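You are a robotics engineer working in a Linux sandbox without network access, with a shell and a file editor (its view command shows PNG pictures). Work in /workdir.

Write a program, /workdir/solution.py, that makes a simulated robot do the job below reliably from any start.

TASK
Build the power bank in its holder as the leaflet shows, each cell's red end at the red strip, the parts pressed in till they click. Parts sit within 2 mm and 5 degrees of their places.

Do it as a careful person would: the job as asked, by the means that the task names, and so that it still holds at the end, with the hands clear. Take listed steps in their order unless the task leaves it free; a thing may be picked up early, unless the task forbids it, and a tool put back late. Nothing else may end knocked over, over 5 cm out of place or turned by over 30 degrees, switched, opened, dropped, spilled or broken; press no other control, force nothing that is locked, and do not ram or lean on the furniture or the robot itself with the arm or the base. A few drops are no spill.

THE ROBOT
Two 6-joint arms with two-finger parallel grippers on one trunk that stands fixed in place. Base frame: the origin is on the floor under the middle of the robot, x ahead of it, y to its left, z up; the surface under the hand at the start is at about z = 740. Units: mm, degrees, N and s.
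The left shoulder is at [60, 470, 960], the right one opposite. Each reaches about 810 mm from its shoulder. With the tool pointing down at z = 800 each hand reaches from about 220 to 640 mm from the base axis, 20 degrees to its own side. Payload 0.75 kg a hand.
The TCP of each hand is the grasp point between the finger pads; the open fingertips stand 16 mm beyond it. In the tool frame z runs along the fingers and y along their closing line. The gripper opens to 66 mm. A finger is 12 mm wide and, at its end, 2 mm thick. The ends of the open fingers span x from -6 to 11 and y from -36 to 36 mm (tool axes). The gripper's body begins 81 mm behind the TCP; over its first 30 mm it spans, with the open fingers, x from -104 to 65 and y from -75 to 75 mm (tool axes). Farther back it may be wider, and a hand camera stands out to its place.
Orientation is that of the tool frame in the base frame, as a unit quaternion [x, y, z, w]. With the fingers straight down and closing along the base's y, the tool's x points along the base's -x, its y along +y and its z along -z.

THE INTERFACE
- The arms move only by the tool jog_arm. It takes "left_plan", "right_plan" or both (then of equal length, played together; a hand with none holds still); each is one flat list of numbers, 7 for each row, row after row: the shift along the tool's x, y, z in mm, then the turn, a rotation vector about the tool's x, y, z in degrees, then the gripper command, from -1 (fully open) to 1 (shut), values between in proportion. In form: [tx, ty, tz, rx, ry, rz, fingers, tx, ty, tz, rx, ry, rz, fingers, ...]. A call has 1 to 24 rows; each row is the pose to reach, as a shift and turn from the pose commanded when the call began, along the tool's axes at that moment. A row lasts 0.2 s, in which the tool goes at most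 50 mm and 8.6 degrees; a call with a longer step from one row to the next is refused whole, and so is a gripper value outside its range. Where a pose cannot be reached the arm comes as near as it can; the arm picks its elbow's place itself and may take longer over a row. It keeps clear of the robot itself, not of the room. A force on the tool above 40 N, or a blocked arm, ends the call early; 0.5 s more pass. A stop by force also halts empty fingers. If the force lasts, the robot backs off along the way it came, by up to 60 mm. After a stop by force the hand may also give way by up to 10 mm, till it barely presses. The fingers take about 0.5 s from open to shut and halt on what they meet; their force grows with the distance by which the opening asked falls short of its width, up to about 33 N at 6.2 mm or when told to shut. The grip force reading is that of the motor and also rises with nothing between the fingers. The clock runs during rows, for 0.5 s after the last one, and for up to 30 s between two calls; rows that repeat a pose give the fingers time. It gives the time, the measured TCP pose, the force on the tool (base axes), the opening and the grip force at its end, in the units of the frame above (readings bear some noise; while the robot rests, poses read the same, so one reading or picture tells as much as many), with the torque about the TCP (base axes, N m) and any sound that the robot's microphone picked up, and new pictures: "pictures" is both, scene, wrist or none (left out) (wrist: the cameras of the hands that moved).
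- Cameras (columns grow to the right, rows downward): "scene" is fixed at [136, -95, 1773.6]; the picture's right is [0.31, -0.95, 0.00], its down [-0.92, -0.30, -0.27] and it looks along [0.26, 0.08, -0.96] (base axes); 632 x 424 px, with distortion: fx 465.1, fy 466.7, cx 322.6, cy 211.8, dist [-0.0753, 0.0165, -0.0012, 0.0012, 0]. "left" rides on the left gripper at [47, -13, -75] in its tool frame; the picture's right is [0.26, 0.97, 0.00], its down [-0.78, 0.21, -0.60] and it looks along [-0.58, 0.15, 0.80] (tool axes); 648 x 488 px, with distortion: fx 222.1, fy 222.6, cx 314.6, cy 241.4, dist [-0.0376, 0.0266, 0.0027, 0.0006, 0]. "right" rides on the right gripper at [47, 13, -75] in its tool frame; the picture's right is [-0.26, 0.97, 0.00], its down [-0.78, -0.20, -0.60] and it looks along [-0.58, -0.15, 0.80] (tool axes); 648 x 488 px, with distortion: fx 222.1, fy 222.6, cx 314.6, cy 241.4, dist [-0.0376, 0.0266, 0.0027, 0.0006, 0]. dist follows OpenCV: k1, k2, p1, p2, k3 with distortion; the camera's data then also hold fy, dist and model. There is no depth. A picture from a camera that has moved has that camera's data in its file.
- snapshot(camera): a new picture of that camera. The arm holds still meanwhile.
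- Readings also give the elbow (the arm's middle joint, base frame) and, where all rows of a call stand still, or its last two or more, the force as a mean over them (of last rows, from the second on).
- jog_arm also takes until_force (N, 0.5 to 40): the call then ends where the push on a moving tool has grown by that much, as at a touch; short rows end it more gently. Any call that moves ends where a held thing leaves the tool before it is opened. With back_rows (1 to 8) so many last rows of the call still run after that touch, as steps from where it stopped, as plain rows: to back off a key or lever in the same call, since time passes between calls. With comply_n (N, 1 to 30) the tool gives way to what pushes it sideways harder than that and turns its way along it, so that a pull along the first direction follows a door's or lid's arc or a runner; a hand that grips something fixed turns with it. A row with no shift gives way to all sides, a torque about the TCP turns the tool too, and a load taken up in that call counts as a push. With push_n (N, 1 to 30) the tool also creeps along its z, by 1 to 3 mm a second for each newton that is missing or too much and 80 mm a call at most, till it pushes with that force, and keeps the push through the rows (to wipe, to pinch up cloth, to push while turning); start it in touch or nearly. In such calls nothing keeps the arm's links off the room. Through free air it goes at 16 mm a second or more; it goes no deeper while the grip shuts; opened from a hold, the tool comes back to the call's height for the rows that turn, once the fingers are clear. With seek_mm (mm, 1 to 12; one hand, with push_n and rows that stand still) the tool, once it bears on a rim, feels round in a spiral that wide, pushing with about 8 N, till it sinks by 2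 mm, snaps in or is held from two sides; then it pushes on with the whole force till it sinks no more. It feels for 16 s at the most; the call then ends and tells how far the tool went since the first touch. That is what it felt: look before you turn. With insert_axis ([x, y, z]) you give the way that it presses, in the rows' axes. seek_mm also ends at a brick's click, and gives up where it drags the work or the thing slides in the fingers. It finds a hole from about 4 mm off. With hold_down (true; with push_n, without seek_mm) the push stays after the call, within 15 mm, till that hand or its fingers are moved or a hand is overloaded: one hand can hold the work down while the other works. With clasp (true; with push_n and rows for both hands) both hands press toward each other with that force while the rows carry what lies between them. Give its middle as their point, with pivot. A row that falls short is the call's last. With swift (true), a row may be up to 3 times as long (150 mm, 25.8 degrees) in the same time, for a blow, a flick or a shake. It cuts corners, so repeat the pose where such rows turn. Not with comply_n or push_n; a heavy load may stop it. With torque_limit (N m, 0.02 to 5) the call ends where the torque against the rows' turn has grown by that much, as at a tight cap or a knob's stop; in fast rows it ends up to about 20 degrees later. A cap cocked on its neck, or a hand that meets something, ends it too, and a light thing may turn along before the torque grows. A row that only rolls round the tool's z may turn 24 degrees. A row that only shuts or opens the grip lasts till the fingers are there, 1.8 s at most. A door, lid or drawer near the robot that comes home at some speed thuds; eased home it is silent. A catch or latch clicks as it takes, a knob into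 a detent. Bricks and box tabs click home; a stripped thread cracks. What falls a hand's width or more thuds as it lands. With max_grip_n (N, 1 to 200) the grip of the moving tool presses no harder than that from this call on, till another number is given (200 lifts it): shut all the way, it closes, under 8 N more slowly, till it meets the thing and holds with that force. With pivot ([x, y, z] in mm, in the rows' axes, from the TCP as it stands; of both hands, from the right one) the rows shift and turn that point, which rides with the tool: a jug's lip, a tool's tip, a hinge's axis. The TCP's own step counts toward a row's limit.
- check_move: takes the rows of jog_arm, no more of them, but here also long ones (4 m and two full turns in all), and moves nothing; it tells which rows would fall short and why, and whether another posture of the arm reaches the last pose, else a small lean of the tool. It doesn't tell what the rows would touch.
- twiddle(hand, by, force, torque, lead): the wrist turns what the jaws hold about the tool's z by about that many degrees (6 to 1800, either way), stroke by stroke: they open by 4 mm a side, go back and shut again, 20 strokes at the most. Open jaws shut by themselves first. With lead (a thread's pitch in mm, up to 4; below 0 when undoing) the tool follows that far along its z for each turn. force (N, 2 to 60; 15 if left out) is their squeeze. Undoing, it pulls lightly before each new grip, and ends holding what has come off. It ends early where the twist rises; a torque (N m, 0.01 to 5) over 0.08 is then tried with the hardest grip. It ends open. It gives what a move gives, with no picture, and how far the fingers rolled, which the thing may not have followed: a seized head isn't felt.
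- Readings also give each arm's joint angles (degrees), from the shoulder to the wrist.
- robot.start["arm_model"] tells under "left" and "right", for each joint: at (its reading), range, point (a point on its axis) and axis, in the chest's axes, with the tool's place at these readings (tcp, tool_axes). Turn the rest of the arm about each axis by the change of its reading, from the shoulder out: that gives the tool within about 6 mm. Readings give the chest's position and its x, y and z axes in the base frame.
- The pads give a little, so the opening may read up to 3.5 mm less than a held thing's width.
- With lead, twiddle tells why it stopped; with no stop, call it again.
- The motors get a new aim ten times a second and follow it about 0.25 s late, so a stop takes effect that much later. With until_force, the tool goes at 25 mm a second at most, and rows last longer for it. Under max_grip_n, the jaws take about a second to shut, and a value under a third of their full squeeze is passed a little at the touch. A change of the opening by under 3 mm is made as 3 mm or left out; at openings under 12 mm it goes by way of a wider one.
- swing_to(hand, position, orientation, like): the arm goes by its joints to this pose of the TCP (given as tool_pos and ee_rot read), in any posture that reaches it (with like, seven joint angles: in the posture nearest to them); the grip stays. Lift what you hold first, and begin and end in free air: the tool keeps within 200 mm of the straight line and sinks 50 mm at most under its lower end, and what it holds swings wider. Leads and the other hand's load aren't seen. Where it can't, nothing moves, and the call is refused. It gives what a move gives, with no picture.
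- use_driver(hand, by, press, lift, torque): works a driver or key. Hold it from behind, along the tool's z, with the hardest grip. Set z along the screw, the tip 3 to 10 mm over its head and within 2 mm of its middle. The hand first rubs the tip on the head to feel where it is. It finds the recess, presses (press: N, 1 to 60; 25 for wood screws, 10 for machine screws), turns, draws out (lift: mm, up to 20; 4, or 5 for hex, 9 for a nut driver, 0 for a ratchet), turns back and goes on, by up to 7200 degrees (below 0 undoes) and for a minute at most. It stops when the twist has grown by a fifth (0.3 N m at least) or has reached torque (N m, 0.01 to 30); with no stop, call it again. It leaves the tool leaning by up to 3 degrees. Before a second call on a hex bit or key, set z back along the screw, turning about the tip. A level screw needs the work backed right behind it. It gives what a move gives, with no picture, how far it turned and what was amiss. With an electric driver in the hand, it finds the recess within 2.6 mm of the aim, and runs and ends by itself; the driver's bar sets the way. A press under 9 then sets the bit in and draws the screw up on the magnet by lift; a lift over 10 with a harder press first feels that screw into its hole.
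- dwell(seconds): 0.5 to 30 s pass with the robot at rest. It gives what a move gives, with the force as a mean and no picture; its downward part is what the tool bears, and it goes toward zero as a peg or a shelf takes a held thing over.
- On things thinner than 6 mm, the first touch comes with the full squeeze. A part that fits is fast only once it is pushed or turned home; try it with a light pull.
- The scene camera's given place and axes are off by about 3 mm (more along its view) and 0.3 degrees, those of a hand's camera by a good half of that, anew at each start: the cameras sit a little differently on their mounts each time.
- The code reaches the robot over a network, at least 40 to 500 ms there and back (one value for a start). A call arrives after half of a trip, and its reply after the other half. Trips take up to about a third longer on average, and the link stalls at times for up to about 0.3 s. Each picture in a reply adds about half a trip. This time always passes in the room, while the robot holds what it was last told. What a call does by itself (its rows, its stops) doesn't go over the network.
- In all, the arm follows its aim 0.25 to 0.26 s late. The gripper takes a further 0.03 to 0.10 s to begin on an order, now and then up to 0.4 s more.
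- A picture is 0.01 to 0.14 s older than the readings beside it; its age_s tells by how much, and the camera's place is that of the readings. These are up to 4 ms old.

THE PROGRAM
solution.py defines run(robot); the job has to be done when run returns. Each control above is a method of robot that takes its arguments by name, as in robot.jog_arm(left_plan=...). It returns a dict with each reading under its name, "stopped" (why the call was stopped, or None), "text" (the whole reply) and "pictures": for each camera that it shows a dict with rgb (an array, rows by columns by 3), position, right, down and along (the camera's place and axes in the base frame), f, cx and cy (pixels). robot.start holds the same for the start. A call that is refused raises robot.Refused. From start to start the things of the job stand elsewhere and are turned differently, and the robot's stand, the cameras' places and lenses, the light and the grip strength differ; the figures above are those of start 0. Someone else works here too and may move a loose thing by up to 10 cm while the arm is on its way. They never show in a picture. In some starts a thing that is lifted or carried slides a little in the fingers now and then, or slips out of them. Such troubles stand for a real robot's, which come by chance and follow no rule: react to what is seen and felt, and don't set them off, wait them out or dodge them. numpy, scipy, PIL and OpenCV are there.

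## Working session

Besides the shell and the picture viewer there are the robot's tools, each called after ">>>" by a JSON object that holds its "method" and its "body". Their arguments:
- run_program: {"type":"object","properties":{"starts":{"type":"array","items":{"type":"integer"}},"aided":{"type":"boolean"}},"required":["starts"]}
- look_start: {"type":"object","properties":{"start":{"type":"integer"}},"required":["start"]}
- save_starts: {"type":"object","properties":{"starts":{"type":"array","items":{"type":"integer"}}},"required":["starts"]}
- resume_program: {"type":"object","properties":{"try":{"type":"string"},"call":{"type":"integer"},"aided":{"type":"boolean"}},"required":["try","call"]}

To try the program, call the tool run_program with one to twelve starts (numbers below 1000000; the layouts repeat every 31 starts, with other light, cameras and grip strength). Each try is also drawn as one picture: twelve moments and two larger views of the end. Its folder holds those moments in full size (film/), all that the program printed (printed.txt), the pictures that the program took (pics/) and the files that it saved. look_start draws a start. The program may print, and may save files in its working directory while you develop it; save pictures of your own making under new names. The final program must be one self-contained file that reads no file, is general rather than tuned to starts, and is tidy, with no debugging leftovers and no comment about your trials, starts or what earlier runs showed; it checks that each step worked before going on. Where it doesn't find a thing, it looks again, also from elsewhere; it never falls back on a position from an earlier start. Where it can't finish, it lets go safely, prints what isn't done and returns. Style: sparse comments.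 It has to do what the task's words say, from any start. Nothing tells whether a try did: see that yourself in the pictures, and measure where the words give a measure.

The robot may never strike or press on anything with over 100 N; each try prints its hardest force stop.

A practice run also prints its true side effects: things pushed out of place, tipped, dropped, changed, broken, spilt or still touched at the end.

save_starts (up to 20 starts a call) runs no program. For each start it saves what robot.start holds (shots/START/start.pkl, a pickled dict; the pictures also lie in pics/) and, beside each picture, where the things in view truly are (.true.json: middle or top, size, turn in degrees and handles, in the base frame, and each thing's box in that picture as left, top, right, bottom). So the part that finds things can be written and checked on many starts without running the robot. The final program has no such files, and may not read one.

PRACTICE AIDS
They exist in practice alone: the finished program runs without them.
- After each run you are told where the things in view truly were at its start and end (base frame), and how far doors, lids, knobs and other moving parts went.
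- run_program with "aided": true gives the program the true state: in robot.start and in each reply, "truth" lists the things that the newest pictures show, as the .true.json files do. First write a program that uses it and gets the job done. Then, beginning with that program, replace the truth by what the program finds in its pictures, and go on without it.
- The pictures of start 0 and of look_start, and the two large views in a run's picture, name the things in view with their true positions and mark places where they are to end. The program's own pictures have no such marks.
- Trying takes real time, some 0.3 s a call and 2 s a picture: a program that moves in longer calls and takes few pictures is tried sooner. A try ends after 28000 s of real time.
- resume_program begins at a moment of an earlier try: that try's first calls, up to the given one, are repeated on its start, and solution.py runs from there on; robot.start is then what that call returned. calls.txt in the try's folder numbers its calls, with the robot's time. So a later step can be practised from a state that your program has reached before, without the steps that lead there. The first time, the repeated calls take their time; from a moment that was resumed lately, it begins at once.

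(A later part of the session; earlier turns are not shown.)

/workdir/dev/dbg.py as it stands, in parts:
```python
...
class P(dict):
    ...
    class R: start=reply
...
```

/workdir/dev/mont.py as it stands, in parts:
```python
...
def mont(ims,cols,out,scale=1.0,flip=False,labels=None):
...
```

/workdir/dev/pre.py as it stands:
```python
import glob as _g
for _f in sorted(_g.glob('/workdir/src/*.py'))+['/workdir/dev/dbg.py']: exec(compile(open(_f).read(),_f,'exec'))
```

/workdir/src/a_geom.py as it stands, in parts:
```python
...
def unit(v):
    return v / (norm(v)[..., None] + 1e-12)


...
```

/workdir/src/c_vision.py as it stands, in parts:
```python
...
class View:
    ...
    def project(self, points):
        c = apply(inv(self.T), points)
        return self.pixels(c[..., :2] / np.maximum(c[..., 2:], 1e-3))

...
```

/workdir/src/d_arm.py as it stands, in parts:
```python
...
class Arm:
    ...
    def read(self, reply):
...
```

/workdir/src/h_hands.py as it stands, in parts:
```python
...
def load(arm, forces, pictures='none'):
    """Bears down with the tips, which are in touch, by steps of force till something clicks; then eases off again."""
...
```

```bash
cd /workdir && python - <<'E'
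exec(open('/workdir/dev/pre.py').read())
ims=[]
D=load(35)
for n,k,r in D['log'][1:]:
    if r.get('pictures'):
        v=View(r['pictures']['right']); p=v.T[:3,3]; a=unit(np.array([1,0,-.35])); R=np.c_[-Y,np.cross(a,-Y),a]
        g=np.stack(np.meshgrid(np.linspace(-.75,.75,700),np.linspace(-.5,.5,466)),-1); P=p+np.concatenate([g,np.ones((466,700,1))],-1)@R.T*100
        ims.append(cv2.remap(r['pictures']['right']['rgb'],v.project(P).astype(np.float32),None,cv2.INTER_CUBIC))
mont(ims[:4],2,'/tmp/v.png')
E
```

```text
(no output)
```

View /tmp/v.png

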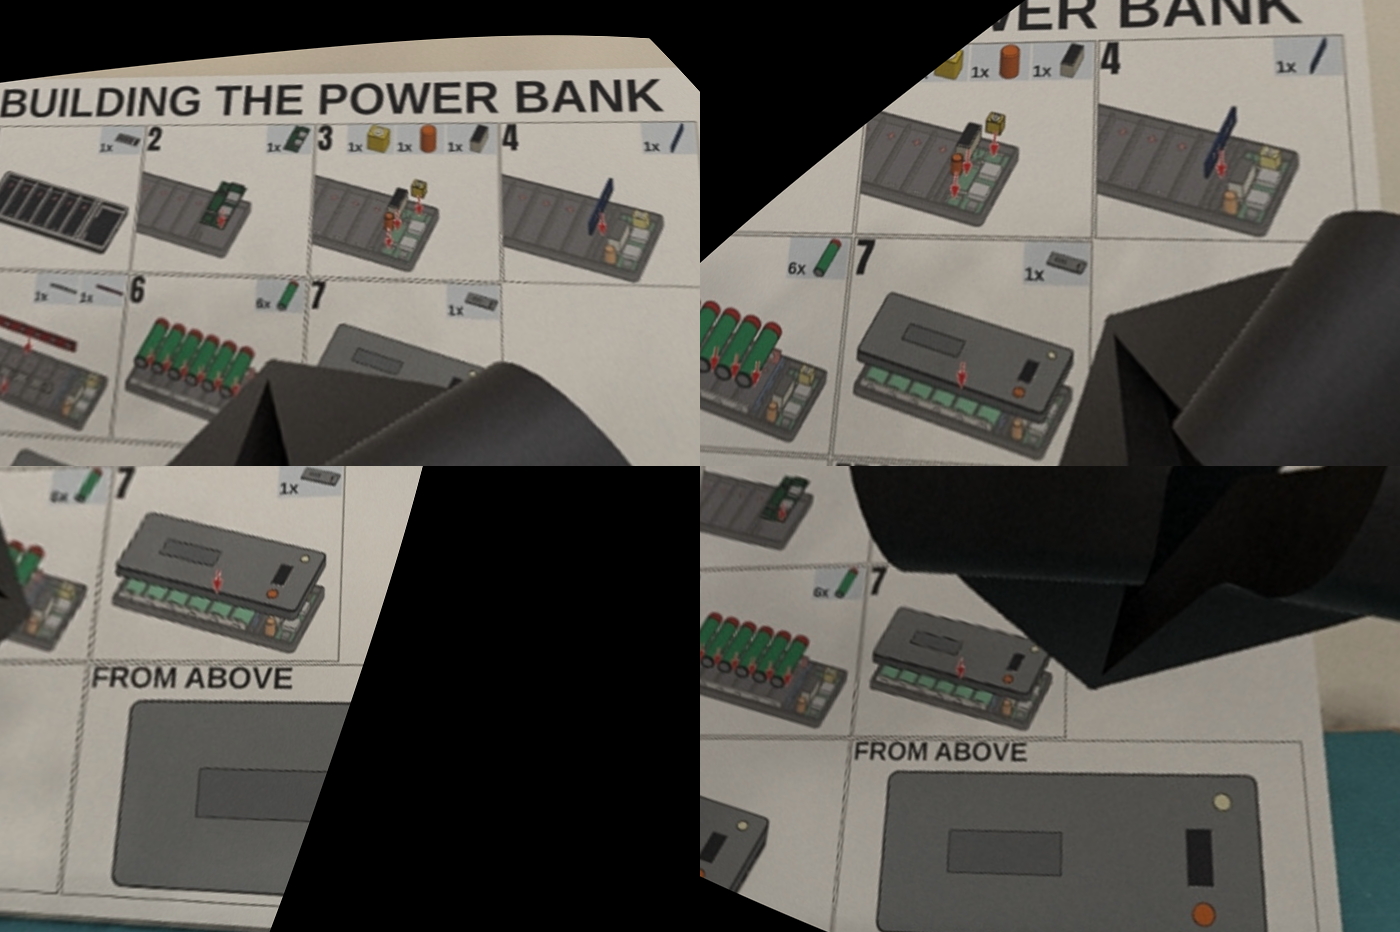

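```bash
cd /workdir; ls; wc -l src/*.py dev/*.py; cat src/a_geom.py src/b_models.py
```

```text
dev
e
mk
pics
runs
shots
solution.py
src
start0
v
   182 src/a_geom.py
    98 src/b_models.py
   318 src/c_vision.py
   205 src/d_arm.py
   178 src/e_parts.py
   267 src/f_bench.py
   121 src/g_plan.py
   216 src/h_hands.py
    14 src/j_job.py
    60 dev/base0.py
     3 dev/build.py
    20 dev/cam0.py
    91 dev/dbg.py
    31 dev/e1.py
    29 dev/e2.py
    21 dev/e3.py
    16 dev/e4.py
    34 dev/e5.py
    13 dev/e6.py
    17 dev/e7.py
     8 dev/ed.py
    62 dev/models_p.py
    12 dev/mont.py
    13 dev/orth.py
     2 dev/pre.py
     9 dev/r1.py
    10 dev/r2.py
    14 dev/r3.py
    32 dev/rec.py
    64 dev/trace.py
    26 dev/x.py
  2186 total
"""Builds the power bank in its holder with two soft arms, guided by the hand cameras."""
import functools
import itertools

import cv2
import numpy as np
from scipy.spatial import ConvexHull
from scipy.spatial.transform import Rotation

TABLE = 740.0
X, Y, Z = np.eye(3)


# ---------------------------------------------------------------- poses

def turn(vector):
    """Rotation matrix of a rotation vector in degrees."""
    return cv2.Rodrigues(np.radians(np.asarray(vector, float)))[0]


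def turn_of(matrix):
    return Rotation.from_matrix(matrix[..., :3, :3]).as_rotvec(degrees=True)


def pose(position=(0, 0, 0), rotation=np.eye(3)):
    T = np.eye(4)
    T[:3, :3], T[:3, 3] = rotation, position
    return T


def flat(x, y, z, yaw):
    return pose((x, y, z), turn(Z * yaw))


def inv(T):
    return pose(-T[:3, :3].T @ T[:3, 3], T[:3, :3].T)


def apply(T, points):
    """One pose applied to many points, or many poses to one point."""
    return np.asarray(points, float) @ np.swapaxes(T[..., :3, :3], -1, -2) + T[..., :3, 3]


def turned(T, vector, about):
    R = turn(vector)
    return pose(about - R @ about, R) @ T


def shifted(T, shift):
    return pose(shift) @ T


def screw(twist):
    """Rigid motion of a twist (shift at the origin, turn in radians)."""
    v, w = twist[:3], twist[3:]
    a = np.linalg.norm(w) + 1e-9
    wv = np.cross(w, v)
    shift = v + wv * 2 * (np.sin(a / 2) / a) ** 2 + np.cross(w, wv) * ((a - np.sin(a)) / a ** 3 if a > 1e-3 else 1 / 6)
    return pose(shift, cv2.Rodrigues(w)[0])


def norm(v):
    return np.linalg.norm(v, axis=-1)


def unit(v):
    return v / (norm(v)[..., None] + 1e-12)


def heading(v):
    return np.degrees(np.arctan2(v[1], v[0]))


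def wrap(angle):
    return (angle + 180) % 360 - 180


def angle_between(a, b):
    return np.degrees(np.arccos(np.clip(unit(a) @ unit(b), -1, 1)))


def gap(A, B):
    """Distance and angle between two poses."""
    return norm(A[:3, 3] - B[:3, 3]), norm(turn_of(inv(A) @ B))


def blend(A, B, u):
    return pose(A[:3, 3] + u * (B[:3, 3] - A[:3, 3]), A[:3, :3] @ turn(u * turn_of(inv(A) @ B)))


# ---------------------------------------------------------------- shapes

class Solid:
    """A convex piece of a thing. Quiet pieces hide what is behind them but give no edges."""

    def __init__(self, points, colour, quiet=False):
        self.points, self.colour, self.quiet = np.asarray(points, float), colour, quiet
        self.hull = hull = ConvexHull(self.points)
        same = np.abs(hull.equations[:, None] - hull.equations).max(2) < 1e-5
        first, face = np.unique(same.argmax(1), return_inverse=True)
        self.normals, self.offsets = hull.equations[first, :3], hull.equations[first, 3]
        self.edges = [(*np.delete(hull.simplices[i], k), face[i], face[j])
                      for i, row in enumerate(hull.neighbors) for k, j in enumerate(row) if i < j and face[i] != face[j]]


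def prism(outline, z0, z1, colour, frame=np.eye(4), quiet=False):
    return Solid(apply(frame, [(x, y, z) for z in (z0, z1) for x, y in outline]), colour, quiet)


def box(x0, x1, y0, y1, z0, z1, colour, quiet=False):
    return prism([(x0, y0), (x1, y0), (x1, y1), (x0, y1)], z0, z1, colour, quiet=quiet)


def circle(x, y, radius, n=20):
    a = np.arange(n) * 2 * np.pi / n
    return np.c_[x + radius * np.cos(a), y + radius * np.sin(a)]


def rounded(half_x, half_y, radius):
    a = np.radians((np.arange(4)[:, None] * 90 + np.linspace(0, 90, 5)).ravel())
    sx, sy = np.repeat([1, -1, -1, 1], 5), np.repeat([1, 1, -1, -1], 5)
    return np.c_[sx * (half_x - radius) + radius * np.cos(a), sy * (half_y - radius) + radius * np.sin(a)]


def rim(x, y, half_x, half_y, wall, z0, z1, colour):
    """Four walls round an opening."""
    a, b = half_x + wall, half_y + wall
    return [box(x + s * half_x, x + s * a, y - b, y + b, z0, z1, colour) for s in (-1, 1)] + \
           [box(x - half_x, x + half_x, y + s * half_y, y + s * b, z0, z1, colour) for s in (-1, 1)]


class Shape:
    def __init__(self, solids, grain=5):
        self.solids = solids
        self.planes = np.vstack([np.c_[s.normals, s.offsets] for s in solids])
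        self.first_plane = np.cumsum([0] + [len(s.offsets) for s in solids])[:-1]
        self.skin = np.unique(np.vstack([np.linspace(s.points[a], s.points[b], int(norm(s.points[a] - s.points[b]) / grain) + 2)
                                         for s in solids for a, b, _, _ in s.edges]).round(1), axis=0)
        self.points = np.vstack([s.points for s in solids])
        self.first = np.cumsum([0] + [len(s.points) for s in solids])[:-1]
        self.low, self.high = self.points.min(0), self.points.max(0)
        self.middle, self.radius = (self.low + self.high) / 2, norm(self.high - self.low) / 2
        rows = []
        for k, s in enumerate(solids):
            for a, b, f, g in [] if s.quiet else s.edges:
                n = int(norm(s.points[a] - s.points[b]) / 8) + 1
                rows += [(k, self.first[k] + a, self.first[k] + b, i / n, (i + 1) / n, *s.normals[f], *s.normals[g])
                         for i in range(n)]
        rows = np.array(rows).reshape(-1, 11)
        self.owner, self.ends = rows[:, 0].astype(int), rows[:, 1:3].astype(int)
        self.span, self.n1, self.n2 = rows[:, 3:5], rows[:, 5:8], rows[:, 8:]
        a, b = self.points[self.ends[:, 0]], self.points[self.ends[:, 1]]
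        self.a, self.b = a + (b - a) * self.span[:, :1], a + (b - a) * self.span[:, 1:]
        self.sharp = (self.n1 * self.n2).sum(1) < 0.85

    def distances(self, points):
        """How far each point is from the shape, below zero inside."""
        return np.maximum.reduceat(points @ self.planes[:, :3].T + self.planes[:, 3], self.first_plane, axis=1).min(1)


class Body:
    """A shape at a pose. Only fitted bodies give edges to a fit."""

    def __init__(self, shape, T, fitted=True):
        self.shape, self.T, self.fitted = shape, T, fitted
        self.support = self.seen = 0

    @property
    def middle(self):
        return apply(self.T, self.shape.middle)

    def distance(self, points, far):
        s, p = self.shape, apply(inv(self.T), points)
        return s.distances(p[((p > s.low - far) & (p < s.high + far)).all(1)]).min(initial=far)


def clearance(these, those, far=6.0):
    least = far
    for a, b in itertools.product(these, those):
        if norm(a.middle - b.middle) < a.shape.radius + b.shape.radius + far:
            least = min(least, a.distance(apply(b.T, b.shape.skin), far), b.distance(apply(a.T, a.shape.skin), far))
    return least


# ---------------------------------------------------------------- the things of the job

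MAT, PALE, BLACK, AMBER, INK = (78, 130, 133), (180, 179, 172), (66, 65, 65), (165, 120, 60), (35, 36, 36)
GREEN, CREAM, STEEL, BLUE, RED = (70, 115, 78), (215, 208, 185), (178, 178, 179), (60, 78, 145), (210, 82, 72)
MINT, YELLOW, ORANGE, WHITE = (82, 172, 120), (215, 200, 70), (215, 130, 65), (230, 229, 222)
MIRROR, CHIP, GOLD = (110, 140, 140), (80, 78, 80), (190, 160, 100)
SIDEWAYS = pose(rotation=turn(Y * 90))
SIDES = (-1, 1)
FLOOR = 18.0
BAYS = 75.7 - 22 * np.arange(6)
SLOT, POCKET = -49.05, -70.6
SOCKETS = {'torch': (26.0, -3.83, 5.3, 6.3), 'gauge': (0.0, 7.6, 13.3, 5.75), 'button': (-24.85, 7.09, 4.8, 4.8)}


def holder_shape():
    """The origin is on the table, and the charger's pocket lies toward -y."""
    s = [prism(rounded(49.5, 109.4, 5.6), 0, 4.9, BLACK), box(-43.5, 43.5, -96.1, 96.1, 4.9, 15.5, AMBER)]
    for a in SIDES:
        s.append(box(-40, 40, a * 92.8, a * 96.1, 15.5, 20.8, AMBER))
        for b in SIDES:
            s += [prism(circle(a * 42.8, b * 103.35, 3.2, 12), 4.9, 5, WHITE), box(a * 40, a * 43.5, b * 46, b * 96.1, 15.5, 20.8, AMBER)]
    return Shape(s)


def shell_shape():
    outline = rounded(38.8, 91.7, 4.5)
    s = [prism(outline, 15.5, FLOOR, BLACK), box(-30.3, 30.3, SLOT - 1.8, SLOT + 1.8, FLOOR, FLOOR + 0.1, INK)]
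    for a in SIDES:
        s += [prism([p for p in outline if a * p[0] > 35.6] + [(a * 35.56, b * 91.3) for b in SIDES], FLOOR, 25.2, BLACK),
              prism([(b * x, a * y) for b in SIDES for x, y in ((35.56, 88.5), (35.56, 91.3), (34.3, 91.7))], FLOOR, 25.2, BLACK),
              box(a * 35.56, a * 36.5, -86.4, 86.4, 25.2, 27.6, BLACK), box(-33.7, 33.7, a * 88.5, a * 89.2, 25.2, 27.6, BLACK),
              box(-35.56, 35.56, SLOT + a * 1.8, SLOT + a * 4.4, FLOOR, 26.2, BLACK),
              box(a * 30.3, a * 35.56, SLOT - 1.8, SLOT + 1.8, FLOOR, 26.2, BLACK),
              box(a * 33.2, a * 34.7, POCKET - 16.8, POCKET + 16.4, FLOOR, 19.9, BLACK)]
        s += [box(a * 15, a * 33.2, POCKET - 0.2 + b * 15.15, POCKET - 0.2 + b * 16.6, FLOOR, 19.9, BLACK) for b in SIDES]
    for y in BAYS:
        s += [box(20.35, 27.35, y - 1, y + 1, FLOOR, FLOOR + 0.05, RED), box(22.85, 24.85, y - 3.5, y + 3.5, FLOOR, FLOOR + 0.06, RED),
              box(-24.75, -23, y - 3.55, y + 3.55, FLOOR, FLOOR + 0.05, PALE), box(-32.6, 32.6, y + 9.5, y + 12.5, FLOOR, 26.2, BLACK)]
    return Shape(s)


def charger_shape():
    s = [box(-32.85, 32.85, -14.8, 14.8, 0, 2.5, GREEN), box(-28.65, -21.25, -11.55, -4.15, 2.5, 5.5, CHIP)]
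    s += [box(a * 4.72, a * 17.07, -14.2, -0.68, 2.5, 7.7, STEEL) for a in SIDES]
    return Shape(s + [wall for socket in SOCKETS.values() for wall in rim(*socket, 1.22, 2.5, 4.2, CREAM)])


def guard_shape():
    return Shape([box(-30, 30, -1.4, 1.4, 0, 17, BLUE)] +
                 [box(x - 2.55, x + 2.55, -1.5, 1.5, 10.6, 15.5, CHIP) for x in (-18, -9, 9, 18)] +
                 [box(x - 1.1, x + 1.1, -1.5, 1.5, 1.6, 5.6, GOLD) for x in range(-12, 13, 6)])


def strip_shape(colour):
    return Shape([box(-65, 65, -1, 1, 0, 17, colour)] +
                 [prism(circle(x, 9, 4.5, 12), -1.2, 1.2, STEEL, pose(rotation=turn(X * 90))) for x in range(-55, 56, 22)])


def cell_shape():
    return Shape([prism(circle(0, 0, radius, n), a, b, colour, SIDEWAYS) for radius, n, a, b, colour in (
        (9, 24, -32.4, 24.6, MINT), (9, 24, 24.6, 32, RED), (7.4, 16, -32.5, -32.4, MIRROR), (7, 16, 32, 32.1, PALE))])


def lid_shape():
    return Shape([prism(rounded(39, 92, 5.3), 0, 13, STEEL), prism(circle(-25.1, -63.9, 5, 16), 13, 13.1, ORANGE),
                  prism(circle(26.3, -75, 4.1, 16), 13, 13.1, WHITE), box(-13, 13, -69.3, -57.5, 13, 13.1, INK)])


def tray_shape(half_x, blocks):
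    """A tray with its rails and stands, each given by its middle, half size and top."""
    return Shape([prism(rounded(half_x - 0.3, 84.7, 7), 0, 6, PALE)] +
                 [box(x - a, x + a, y - b, y + b, 6, top, PALE, True) for x, y, a, b, top in blocks])


def finger_shape(side):
    """One finger in the tool's frame when the gripper is shut."""
    def section(z, x0, x1, y0, y1):
        return [(x, side * y, z) for x in (x0, x1) for y in (y0, y1)]
    middle, knee = section(-38, -21.75, 18.5, 5.45, 25.55), section(-58, -27, 27, 7.6, 37.6)
    return Shape([Solid(section(16, -2.2, 7.7, 0, 1.9) + middle, INK),
                  Solid(middle + section(-49, -27, 27, 6.8, 36.8) + knee, INK, True),
                  Solid(section(-58, -19, 19, 7.6, 40) + section(-85, -19, 19, 9, 40), INK, True)], 2.5)


SHAPES = {'holder': holder_shape(), 'shell': shell_shape(), 'charger': charger_shape(), 'guard': guard_shape(), 'cell': cell_shape(), 'lid': lid_shape(),
          'long tray': tray_shape(150, [(x, y + s * 8, 23, 1.3, 9) for x in (-104, -6) for y in (-54, 0, 54) for s in SIDES] +
                                  [(x + s * 3.2, y, 2, 5, 12) for x in (72, 118) for y in (-44, 44) for s in SIDES]),
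          'short tray': tray_shape(100, [(73.5 + s * 3.8, y, 2, 5, 12) for y in (16, 55.5) for s in SIDES] +
                                   [(0, 54, 10.5, 4.3, 11), (-60, -25, 4, 4.8, 11), (-66, 45, 3, 3, 11), (46, -48, 24, 10, 15)]),
          'red strip': strip_shape(RED), 'white strip': strip_shape(WHITE),
          'gauge': Shape([box(-13, 13, -5.4, 5.4, 0, 16, WHITE), box(-12.2, 12.2, -4.9, 4.9, 16, 16.1, INK)]),
          'torch': Shape([box(-5, 5, -5.95, 5.95, 0, 13.75, YELLOW), prism(circle(0, 0, 4, 16), 13.75, 14, MIRROR)]),
          'button': Shape([Solid([(*c, z) for r, z in ((4, 0), (4.5, 0.5), (4.5, 16.5), (4, 17)) for c in circle(0, 0, r)], ORANGE)])}
FINGERS = [finger_shape(side) for side in SIDES]
PALM = Shape([box(-40, 40, -75, 75, -150, -81, INK, True), box(-104, 0, -28, 28, -140, -81, INK, True),
              box(30, 65, -32, 32, -110, -68, INK, True), box(-40, 40, -45, 45, -235, -150, INK, True)], 12)
```

```bash
cd /workdir; cat src/c_vision.py
```

```text
# ---------------------------------------------------------------- fitting shapes to pictures

GAMMA = 2.2
CHROMA = np.array([[.58, .58, .58], [1.4, -1.4, 0], [.8, .8, -1.6]], np.float32)


def tones(rgb):
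    """Lightness and the two parts of the hue, of which shade changes only the first."""
    return np.log(np.asarray(rgb, np.float32) + 8) @ (CHROMA.T / np.float32([1.74, 1.98, 1.96]))


def white_balance(rgb, gain):
    """The gains that give the mat its known colour, or the former ones where too little of it shows."""
    p = rgb[::4, ::4].reshape(-1, 3) * gain + 5
    mat = (p[:, 1] > 1.28 * p[:, 0]) & (np.abs(np.log(p[:, 2] / p[:, 1])) < 0.22) & (p[:, 1] > 50)
    return gain * MAT / (np.median(p[mat], 0) - 5) if mat.mean() > 0.08 else gain


class View:
    def __init__(self, picture, T=None, gain=np.ones(3), fingers=()):
        u, _, v = np.linalg.svd(np.c_[picture['right'], picture['down'], picture['along']])
        self.T = pose(picture['position'], u @ v) if T is None else T
        self.f = np.array([picture['f'], picture.get('fy', picture['f'])])
        self.centre = np.array([picture['cx'], picture['cy']])
        self.dist = np.array(picture.get('dist', np.zeros(5)), float)
        self.gain = white_balance(picture['rgb'], gain)
        self.light = cv2.GaussianBlur(np.float32(picture['rgb'] * self.gain + 1) ** GAMMA, (0, 0), 0.6)
        self.rgb = self.light ** (1 / GAMMA)
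        self.size = np.array(self.rgb.shape[1::-1])
        self.fingers, self.maps, self.depths = list(fingers), {}, None

    def tones(self):
        return np.moveaxis(tones(self.rgb), 2, 0)

    def likeness(self, colour):
        """How much each pixel looks like a colour, from 0 to 1."""
        if colour not in self.maps:
            (light, a, b), (own_light, own_a, own_b) = self.tones, tones(colour)
            vivid, own_vivid = np.hypot(a, b), np.hypot(own_a, own_b)
            grey = np.exp(-0.5 * (vivid / 0.16) ** 2)
            if colour == MIRROR:
                like = 1 - np.maximum(self.likeness(YELLOW), self.likeness(MINT))
            elif colour == WHITE:
                pale, reach = self.likeness(PALE), (int(60 * self.f[0] / (self.T[2, 3] - TABLE)) + 3,) * 2
                around = (cv2.blur(pale * light, reach) + 0.1 * tones(PALE)[0]) / (cv2.blur(pale, reach) + 0.1)
                bare = cv2.resize(cv2.erode(np.uint8(self.depths > 1e4), np.ones((3, 3))), tuple(self.size))
                like = grey * np.clip(np.where(bare, (light - own_light + 1) * 1.5, (light - around - 0.02) * 9), 0, 1)
            elif own_vivid < 0.2:
                like = grey * np.exp(-0.5 * ((light - own_light) / 0.4) ** 2)
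            else:
                off = np.arctan2(b * own_a - a * own_b, a * own_a + b * own_b)
                like = np.exp(-0.5 * (off / max(0.21, 0.11 / own_vivid)) ** 2) * np.clip(vivid / own_vivid * 3 - 0.6, 0, 1)
            self.maps[colour] = like.astype(np.float32)
        return self.maps[colour]

    def rays(self, pixels):
        K = np.array([[self.f[0], 0, self.centre[0]], [0, self.f[1], self.centre[1]], [0, 0, 1]])
        return cv2.undistortPoints(np.asarray(pixels, float).reshape(-1, 1, 2), K, self.dist)[:, 0]

    def cover(self, bodies):
        """Makes a coarse picture of how far off the fingers and the given bodies are."""
        grid = np.stack(np.meshgrid(*(np.arange(2, n, 4) for n in self.size)), -1)
        self.depths = self.cast(bodies + self.fingers, self.rays(grid))[0].reshape(grid.shape[:2])
        self.maps.pop(WHITE, None)

    def pixels(self, n):
        x, y = n[..., 0], n[..., 1]
        r = np.minimum(x * x + y * y, 9)
        k1, k2, p1, p2, k3 = self.dist
        g = 1 + r * (k1 + r * (k2 + r * k3))
        bent = np.stack([x * g + 2 * p1 * x * y + p2 * (r + 2 * x * x), y * g + p1 * (r + 2 * y * y) + 2 * p2 * x * y], -1)
        return bent * self.f + self.centre

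    def project(self, points):
        c = apply(inv(self.T), points)
        return self.pixels(c[..., :2] / np.maximum(c[..., 2:], 1e-3))

    def inside(self, pixels, margin=3):
        return ((pixels > margin) & (pixels < self.size - 1 - margin)).all(-1)

    def on_level(self, pixels, z):
        n = self.rays(pixels)
        d = np.c_[n, np.ones(len(n))] @ self.T[:3, :3].T
        return self.T[:3, 3] + d * ((z - self.T[2, 3]) / np.minimum(d[:, 2], -1e-6))[:, None]

    def cast(self, bodies, n):
        """Depth, body, solid and expected colour along rays given in normalised picture coordinates."""
        depth, hit = np.full(len(n), 1e5), np.full((len(n), 2), -1)
        colour = np.tile(np.multiply(MAT, 0.85), (len(n), 1))
        x, y = n.T.copy()
        for b, body in enumerate(bodies):
            shape, M = body.shape, inv(body.T) @ self.T
            c = apply(inv(M), shape.points)
            p = c[:, :2] / np.maximum(c[:, 2:], 1e-3)
            low, high = np.minimum.reduceat(p, shape.first), np.maximum.reduceat(p, shape.first)
            near = np.flatnonzero(((n >= low.min(0)) & (n <= high.max(0))).all(1))
            if not len(near) or c[:, 2].max() < 1:
                continue
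            rays, xs, ys = np.c_[n[near], np.ones(len(near))] @ M[:3, :3].T, x[near], y[near]
            for k, solid in enumerate(shape.solids):
                i = np.flatnonzero((xs >= low[k, 0]) & (xs <= high[k, 0]) & (ys >= low[k, 1]) & (ys <= high[k, 1]))
                if not len(i):
                    continue
                slope = rays[i] @ solid.normals.T + 1e-12
                t = -(solid.normals @ M[:3, 3] + solid.offsets) / slope
                entry = np.where(slope < 0, t, -1e9)
                face, t0 = entry.argmax(1), entry.max(1)
                ok = (t0 > 0) & (t0 < np.where(slope > 0, t, 1e9).min(1)) & (t0 < depth[near[i]])
                i = near[i[ok]]
                depth[i], hit[i] = t0[ok], (b, k)
                colour[i] = np.outer(0.7 + 0.3 * np.clip(solid.normals[face[ok]] @ body.T[2, :3], -0.5, 1), solid.colour)
        return depth, hit, colour

    def edge_points(self, bodies, limit):
        """Visible points on the edges of the fitted bodies."""
        found = []
        for b, body in enumerate(bodies):
            if not body.fitted:
                continue
            s, M = body.shape, inv(self.T) @ body.T
            eye = inv(M)[:3, 3] - s.a
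            f1, f2 = (eye * s.n1).sum(1) > 0, (eye * s.n2).sum(1) > 0
            A, B = apply(M, s.a), apply(M, s.b)
            e = np.flatnonzero(((f1 != f2) | (f1 & s.sharp)) & (A[:, 2] > 12) & (B[:, 2] > 12))
            pa, pb = A[e, :2] / A[e, 2:], B[e, :2] / B[e, 2:]
            keep = self.inside(self.pixels((pa + pb) / 2), -10)
            e, along = e[keep], (pb - pa)[keep]
            total = np.r_[0, np.cumsum(norm(along) * self.f[0])]
            step = max(1.5, total[-1] / limit)
            at = np.arange(step / 2, total[-1], step)
            i = np.searchsorted(total, at) - 1
            u, e = (at - total[i]) / (total[i + 1] - total[i]), e[i]
            found.append(np.c_[A[e] + (B[e] - A[e]) * u[:, None], unit(along[i])[:, ::-1] * (-1, 1),
                               np.full(len(e), b), s.owner[e], e, u, np.full(len(e), step)])
        found = np.vstack(found)
        c, normal, own = found[:, :3], found[:, 3:5], found[:, 5:7]
        n = c[:, :2] / c[:, 2:]
        rays = n + np.array([-0.3, 0.3, -2.5, 2.5])[:, None, None] * normal / self.f[0]
        depth, hit, colour = (a.reshape(4, len(n), *a.shape[1:]) for a in self.cast(bodies, rays.reshape(-1, 2)))
        hidden = ((depth < c[:, 2] - 2.5) & (hit[..., 0] != own[:, 0])).any(0)
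        step = (colour[1] - colour[0]) @ CHROMA.T
        keep = self.inside(self.pixels(n)) & (hit[:2] == own).all(2).any(0) & ~hidden & (norm(step) > 14)
        return dict(c=c[keep], n=n[keep], normal=normal[keep], step=step[keep], body=own[keep, 0].astype(int),
                    edge=found[keep, 7].astype(int), u=found[keep, 8], length=found[keep, 9])

    def crossings(self, e, reach):
        """For each edge point, the likeliest places of its colour step along the normal, and their quality."""
        pitch = 0.5 if reach < 10 else 1.0
        k = np.arange(-reach - 2 * pitch, reach + 2.5 * pitch, pitch)
        tangent = e['normal'][:, None, ::-1] * (-1, 1)
        profile = 0
        for side in (-0.8, 0.8):
            at = self.pixels(e['n'][:, None] + (k[:, None] * e['normal'][:, None] + side * tangent) / self.f[0])
            profile = profile + cv2.remap(self.light if reach < 5 else self.rgb, at.astype(np.float32), None, cv2.INTER_CUBIC,
                                          borderMode=cv2.BORDER_REPLICATE) / 2
        if reach < 5:  # blur spreads light, so only there does an edge keep its place
            profile = profile * np.maximum(profile.mean(1, keepdims=True), 1) ** (1 / GAMMA - 1) / GAMMA
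        profile = profile @ CHROMA.T
        trust = np.ones_like(e['step'])
        trust[:, 0] = 1 / np.hypot(1, norm(e['step'][:, 1:]) / 35)  # where the hue changes, lightness tells little
        step, slope = e['step'] * trust, (profile[:, 2:] - profile[:, :-2]) / (2 * pitch) * trust[:, None]
        g = (slope * unit(step)[:, None]).sum(2)
        left, mid, right = g[:, :-2], g[:, 1:-1], g[:, 2:]
        cosine = mid / (norm(slope[:, 1:-1]) + 1)
        strength = np.maximum(mid, 0) / (0.06 * norm(step)[:, None] + 1.5)
        quality = np.where((mid >= left) & (mid > right), np.maximum(cosine, 0) ** 4 * strength ** 2 / (1 + strength ** 2), 0)
        place = k[2:-2] + pitch * 0.5 * (left - right) / np.minimum(left - 2 * mid + right, -1e-6)
        best = np.argsort(-quality, axis=1)[:, :2 if reach < 5 else 4]
        return np.clip(np.take_along_axis(place, best, 1), -99, 99), np.take_along_axis(quality, best, 1)


def freedom(movers, about, shifts, turns):
    """How far views or bodies may move together: one standard deviation along and round each vector."""
    shifts, turns = (np.eye(3) * v if np.ndim(v) < 2 else np.reshape(v, (-1, 3)) for v in (shifts, turns))
    rows = [np.r_[v, 0, 0, 0] for v in shifts if norm(v)]
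    rows += [np.r_[np.cross(about, w), w] for w in np.radians(turns) if norm(w)]
    return movers, np.array(rows).T


def settle(J, place, quality, weight, theta, delta, widths):
    """Robust least squares for each row of delta, with the matches weighted anew at each width."""
    outer = (J[:, :, None] * J[:, None]).reshape(len(J), -1)
    for width in widths:
        w = quality * np.exp(-0.5 * ((place - (delta @ J.T)[..., None]) / width) ** 2)
        total = w.sum(2)
        gain = weight / (total + 0.15) / max(width, 0.8) ** 2
        H = ((gain * total) @ outer).reshape(len(delta), len(theta), -1) + np.eye(len(theta))
        delta = np.linalg.solve(H, ((gain * (w * place).sum(2)) @ J - theta)[..., None])[..., 0]
    score = np.log1p(total / 0.15) @ weight - 0.5 * ((theta + delta) ** 2).sum(1)
    best = score.argmax()
    return delta[best], H[best], score[best]


class Fit:
    """Moves views and bodies within their freedoms till the bodies' edges lie on those in the pictures."""

    def __init__(self, scenes, freedoms, reaches=(16, 6, 3), limit=700):
        count = sum(basis.shape[1] for _, basis in freedoms) + 1  # the last lets small things look larger or smaller
        self.maps, column = {}, 0
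        for movers, basis in freedoms:
            for mover in movers:
                self.maps.setdefault(mover, np.zeros((6, count)))[:, column:column + basis.shape[1]] = basis
            column += basis.shape[1]
        start = {mover: mover.T for mover in self.maps}
        self.theta, self.H, self.score = np.zeros(count), np.eye(count), 0
        for body in (b for _, bodies in scenes for b in bodies):
            body.support = body.seen = 0
        for reach in reaches:
            self.matches = [m for view, bodies in scenes if (m := self.match(view, bodies, reach, limit))]
            if not self.matches:
                return
            J, place, quality, weight = (np.concatenate([m[key] for m in self.matches])
                                         for key in ('J', 'place', 'quality', 'weight'))
            if reach > 8:
                i = np.arange(0, len(J), len(J) // 350 + 1)
                data = J[i], place[i], quality[i], weight[i] * len(J) / len(i), self.theta
                delta, _, _ = settle(*data, self.guesses(*data, reach), np.linspace(reach / 5, 1.2, 7))
            else:
                delta, self.H, self.score = settle(J, place, quality, weight, self.theta, np.zeros((1, count)),
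                                                   np.linspace(reach / 3, reach / 5, 5))
            self.theta = np.r_[(self.theta + delta)[:-1], 0]
            for mover, M in self.maps.items():
                mover.T = screw(M @ self.theta) @ start[mover]
        for m in self.matches:
            m['miss'] = m['place'] - (m['J'] @ delta)[:, None]
            m['good'] = (m['quality'] * (np.abs(m['miss']) < 1.2)).max(1) > 0.25
            for b, body in enumerate(m['bodies']):
                body.seen += m['length'][m['body'] == b].sum()
                body.support += m['length'][(m['body'] == b) & m['good']].sum()

    def match(self, view, bodies, reach, limit):
        bodies = bodies + view.fingers
        e = view.edge_points(bodies, limit)
        if not len(e['c']):
            return None
        e['place'], e['quality'] = view.crossings(e, reach)
        pull = np.c_[e['normal'], -(e['normal'] * e['n']).sum(1)] * view.f[0] / e['c'][:, 2:] @ view.T[:3, :3].T
        points = apply(view.T, e['c'])
        rate = np.c_[pull, np.cross(points, pull)]
        still = np.zeros((6, len(self.theta)))
        e['J'] = np.zeros((len(rate), len(self.theta)))
        for b, body in enumerate(bodies):
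            i = e['body'] == b
            e['J'][i] = rate[i] @ (self.maps.get(body, still) - self.maps.get(view, still))
            e['J'][i, -1] = 0.03 * ((points[i] - body.middle) * pull[i]).sum(1) * (body.shape.radius < 20)
        e['weight'] = np.minimum(e['length'], 6) / 4 * np.minimum(norm(e['step']) / 70, 1)
        return dict(e, view=view, bodies=bodies, pull=pull)

    @staticmethod
    def guesses(J, place, quality, weight, theta, reach):
        draws = np.random.default_rng(0).normal(size=(2500, len(theta))) * np.linspace(0, 1.3, 2500)[:, None] ** 0.3
        k = np.arange(-reach - 6, reach + 7)
        table = (quality[:, None] * np.exp(-0.5 * ((place[:, None] - k[:, None]) / (reach / 6)) ** 2)).sum(2)
        bins = np.clip(np.rint(draws @ J.T).astype(int) - k[0], 0, len(k) - 1)
        score = np.log1p(table / 0.15)[np.arange(len(J)), bins] @ weight - 0.5 * ((theta + draws) ** 2).sum(1)
        return draws[np.r_[0, np.argsort(-score)[:24]]]

    def doubt(self, mover, point, other=None):
        """Covariance of the shift at a point and of the turn in degrees, of one mover against another."""
        M = self.maps.get(mover, 0) - self.maps.get(other, 0)
        M = np.r_[M[:3] + np.cross(M[3:].T, point).T, np.degrees(M[3:])]
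        return M @ np.linalg.solve(self.H, M.T)


def share(body):
    """The part of a body's visible edges that the last fit found."""
    return body.support / (body.seen + 10)


class Marks:
    """Points on a shape with their colours, and points round its outline that should not have its main colour."""

    def __init__(self, shape, main, count, margin):
        rng, rows = np.random.default_rng(0), []
        self.colours = list(dict.fromkeys([main] + [s.colour for s in shape.solids]))
        corners = [s.points[s.hull.simplices] for s in shape.solids]
        areas = [norm(np.cross(c[:, 1] - c[:, 0], c[:, 2] - c[:, 0])) for c in corners]
        density = 6000 / sum(a.sum() for a in areas)
        for s, c, area in zip(shape.solids, corners, areas):
            i = rng.choice(len(c), int(area.sum() * density), p=area / area.sum())
            points, normals = (rng.dirichlet(np.ones(3), len(i))[..., None] * c[i]).sum(1), s.hull.equations[i, :3]
            rows.append(np.c_[points, normals, np.full(len(i), self.colours.index(s.colour))][shape.distances(points + 0.03 * normals) > 0])
        rows = rng.permutation(np.vstack(rows))
        shares = np.bincount(rows[:, 6].astype(int)) ** 0.6
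        rows = np.vstack([rows[rows[:, 6] == k][:int(count * part / shares.sum() + 0.5)] for k, part in enumerate(shares)])
        self.normals, self.colour = rows[:, 3:6], rows[:, 6].astype(int)
        half, ring = (shape.high - shape.low) / 2, []
        for (k, along), a, b in itertools.product(enumerate(np.eye(3)), SIDES, SIDES):
            n1, n2, n = a * np.roll(along, 1), b * np.roll(along, 2), int(count / 10 * half[k] ** 0.5 / (half ** 0.5).sum() + 0.8)
            ring += [np.r_[shape.middle + (n1 + n2) * (half + margin) + along * half * u, n1, n2]
                     for u in np.linspace(-1, 1, 2 * n + 1)[1::2]]
        self.ring, self.points = np.array(ring), np.vstack([rows[:, :3], np.array(ring)[:, :3]])

    def agreement(self, poses, views):
        """How well each pose agrees with the views' colours, up to 1, and how much of the shape they show."""
        count = len(self.normals)
        group = np.eye(3)[np.r_[self.colour > 0, np.full(len(self.ring), 2)]]
        colour, hits, shown = np.r_[self.colour, np.zeros(len(self.ring), int)], *np.zeros((2, len(poses), 3))
        for view in views:
            like = np.array([view.likeness(c) for c in self.colours])
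            M = (inv(view.T) @ poses).astype(np.float32)
            near = np.flatnonzero((M[:, 2, 3] > 15) & (np.abs(M[:, :2, 3]) < 1.7 * M[:, 2:3, 3]).all(1))
            for i in np.array_split(near, len(near) // 3000 + 1):
                c = np.float32(self.points) @ M[i, :3, :3].swapaxes(1, 2) + M[i, None, :3, 3]
                at = view.pixels(c[..., :2] / np.maximum(c[..., 2:], 1))
                x, y = np.moveaxis(np.clip(at + 0.5, 0, view.size - 3).astype(int), 2, 0)
                free = view.inside(at) & (c[..., 2] < view.depths[y // 4, x // 4] + group @ (4, 4, 25))
                eye = -(M[i, None, :3, 3] @ M[i, :3, :3])[:, 0]
                facing = np.maximum(eye @ self.normals.T - (self.points[:count] * self.normals).sum(1), 0)
                outline = (eye @ self.ring[:, 3:6].T > 0) != (eye @ self.ring[:, 6:].T > 0)
                weight = np.hstack([w / (w.sum(1, keepdims=True) + 1e-6) for w in (facing, outline)]) * free * view.f[0] / norm(eye)[:, None]
                hits[i] += (weight * like[colour, y, x]) @ group
                shown[i] += weight @ group
        main, other, around = ((hits + (0, 0.014, 0.05)) / (shown + (0.12, 0.02, 0.1))).T
        return main * (0.6 + 0.5 * other) - around, shown[:, :2].sum(1)
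```

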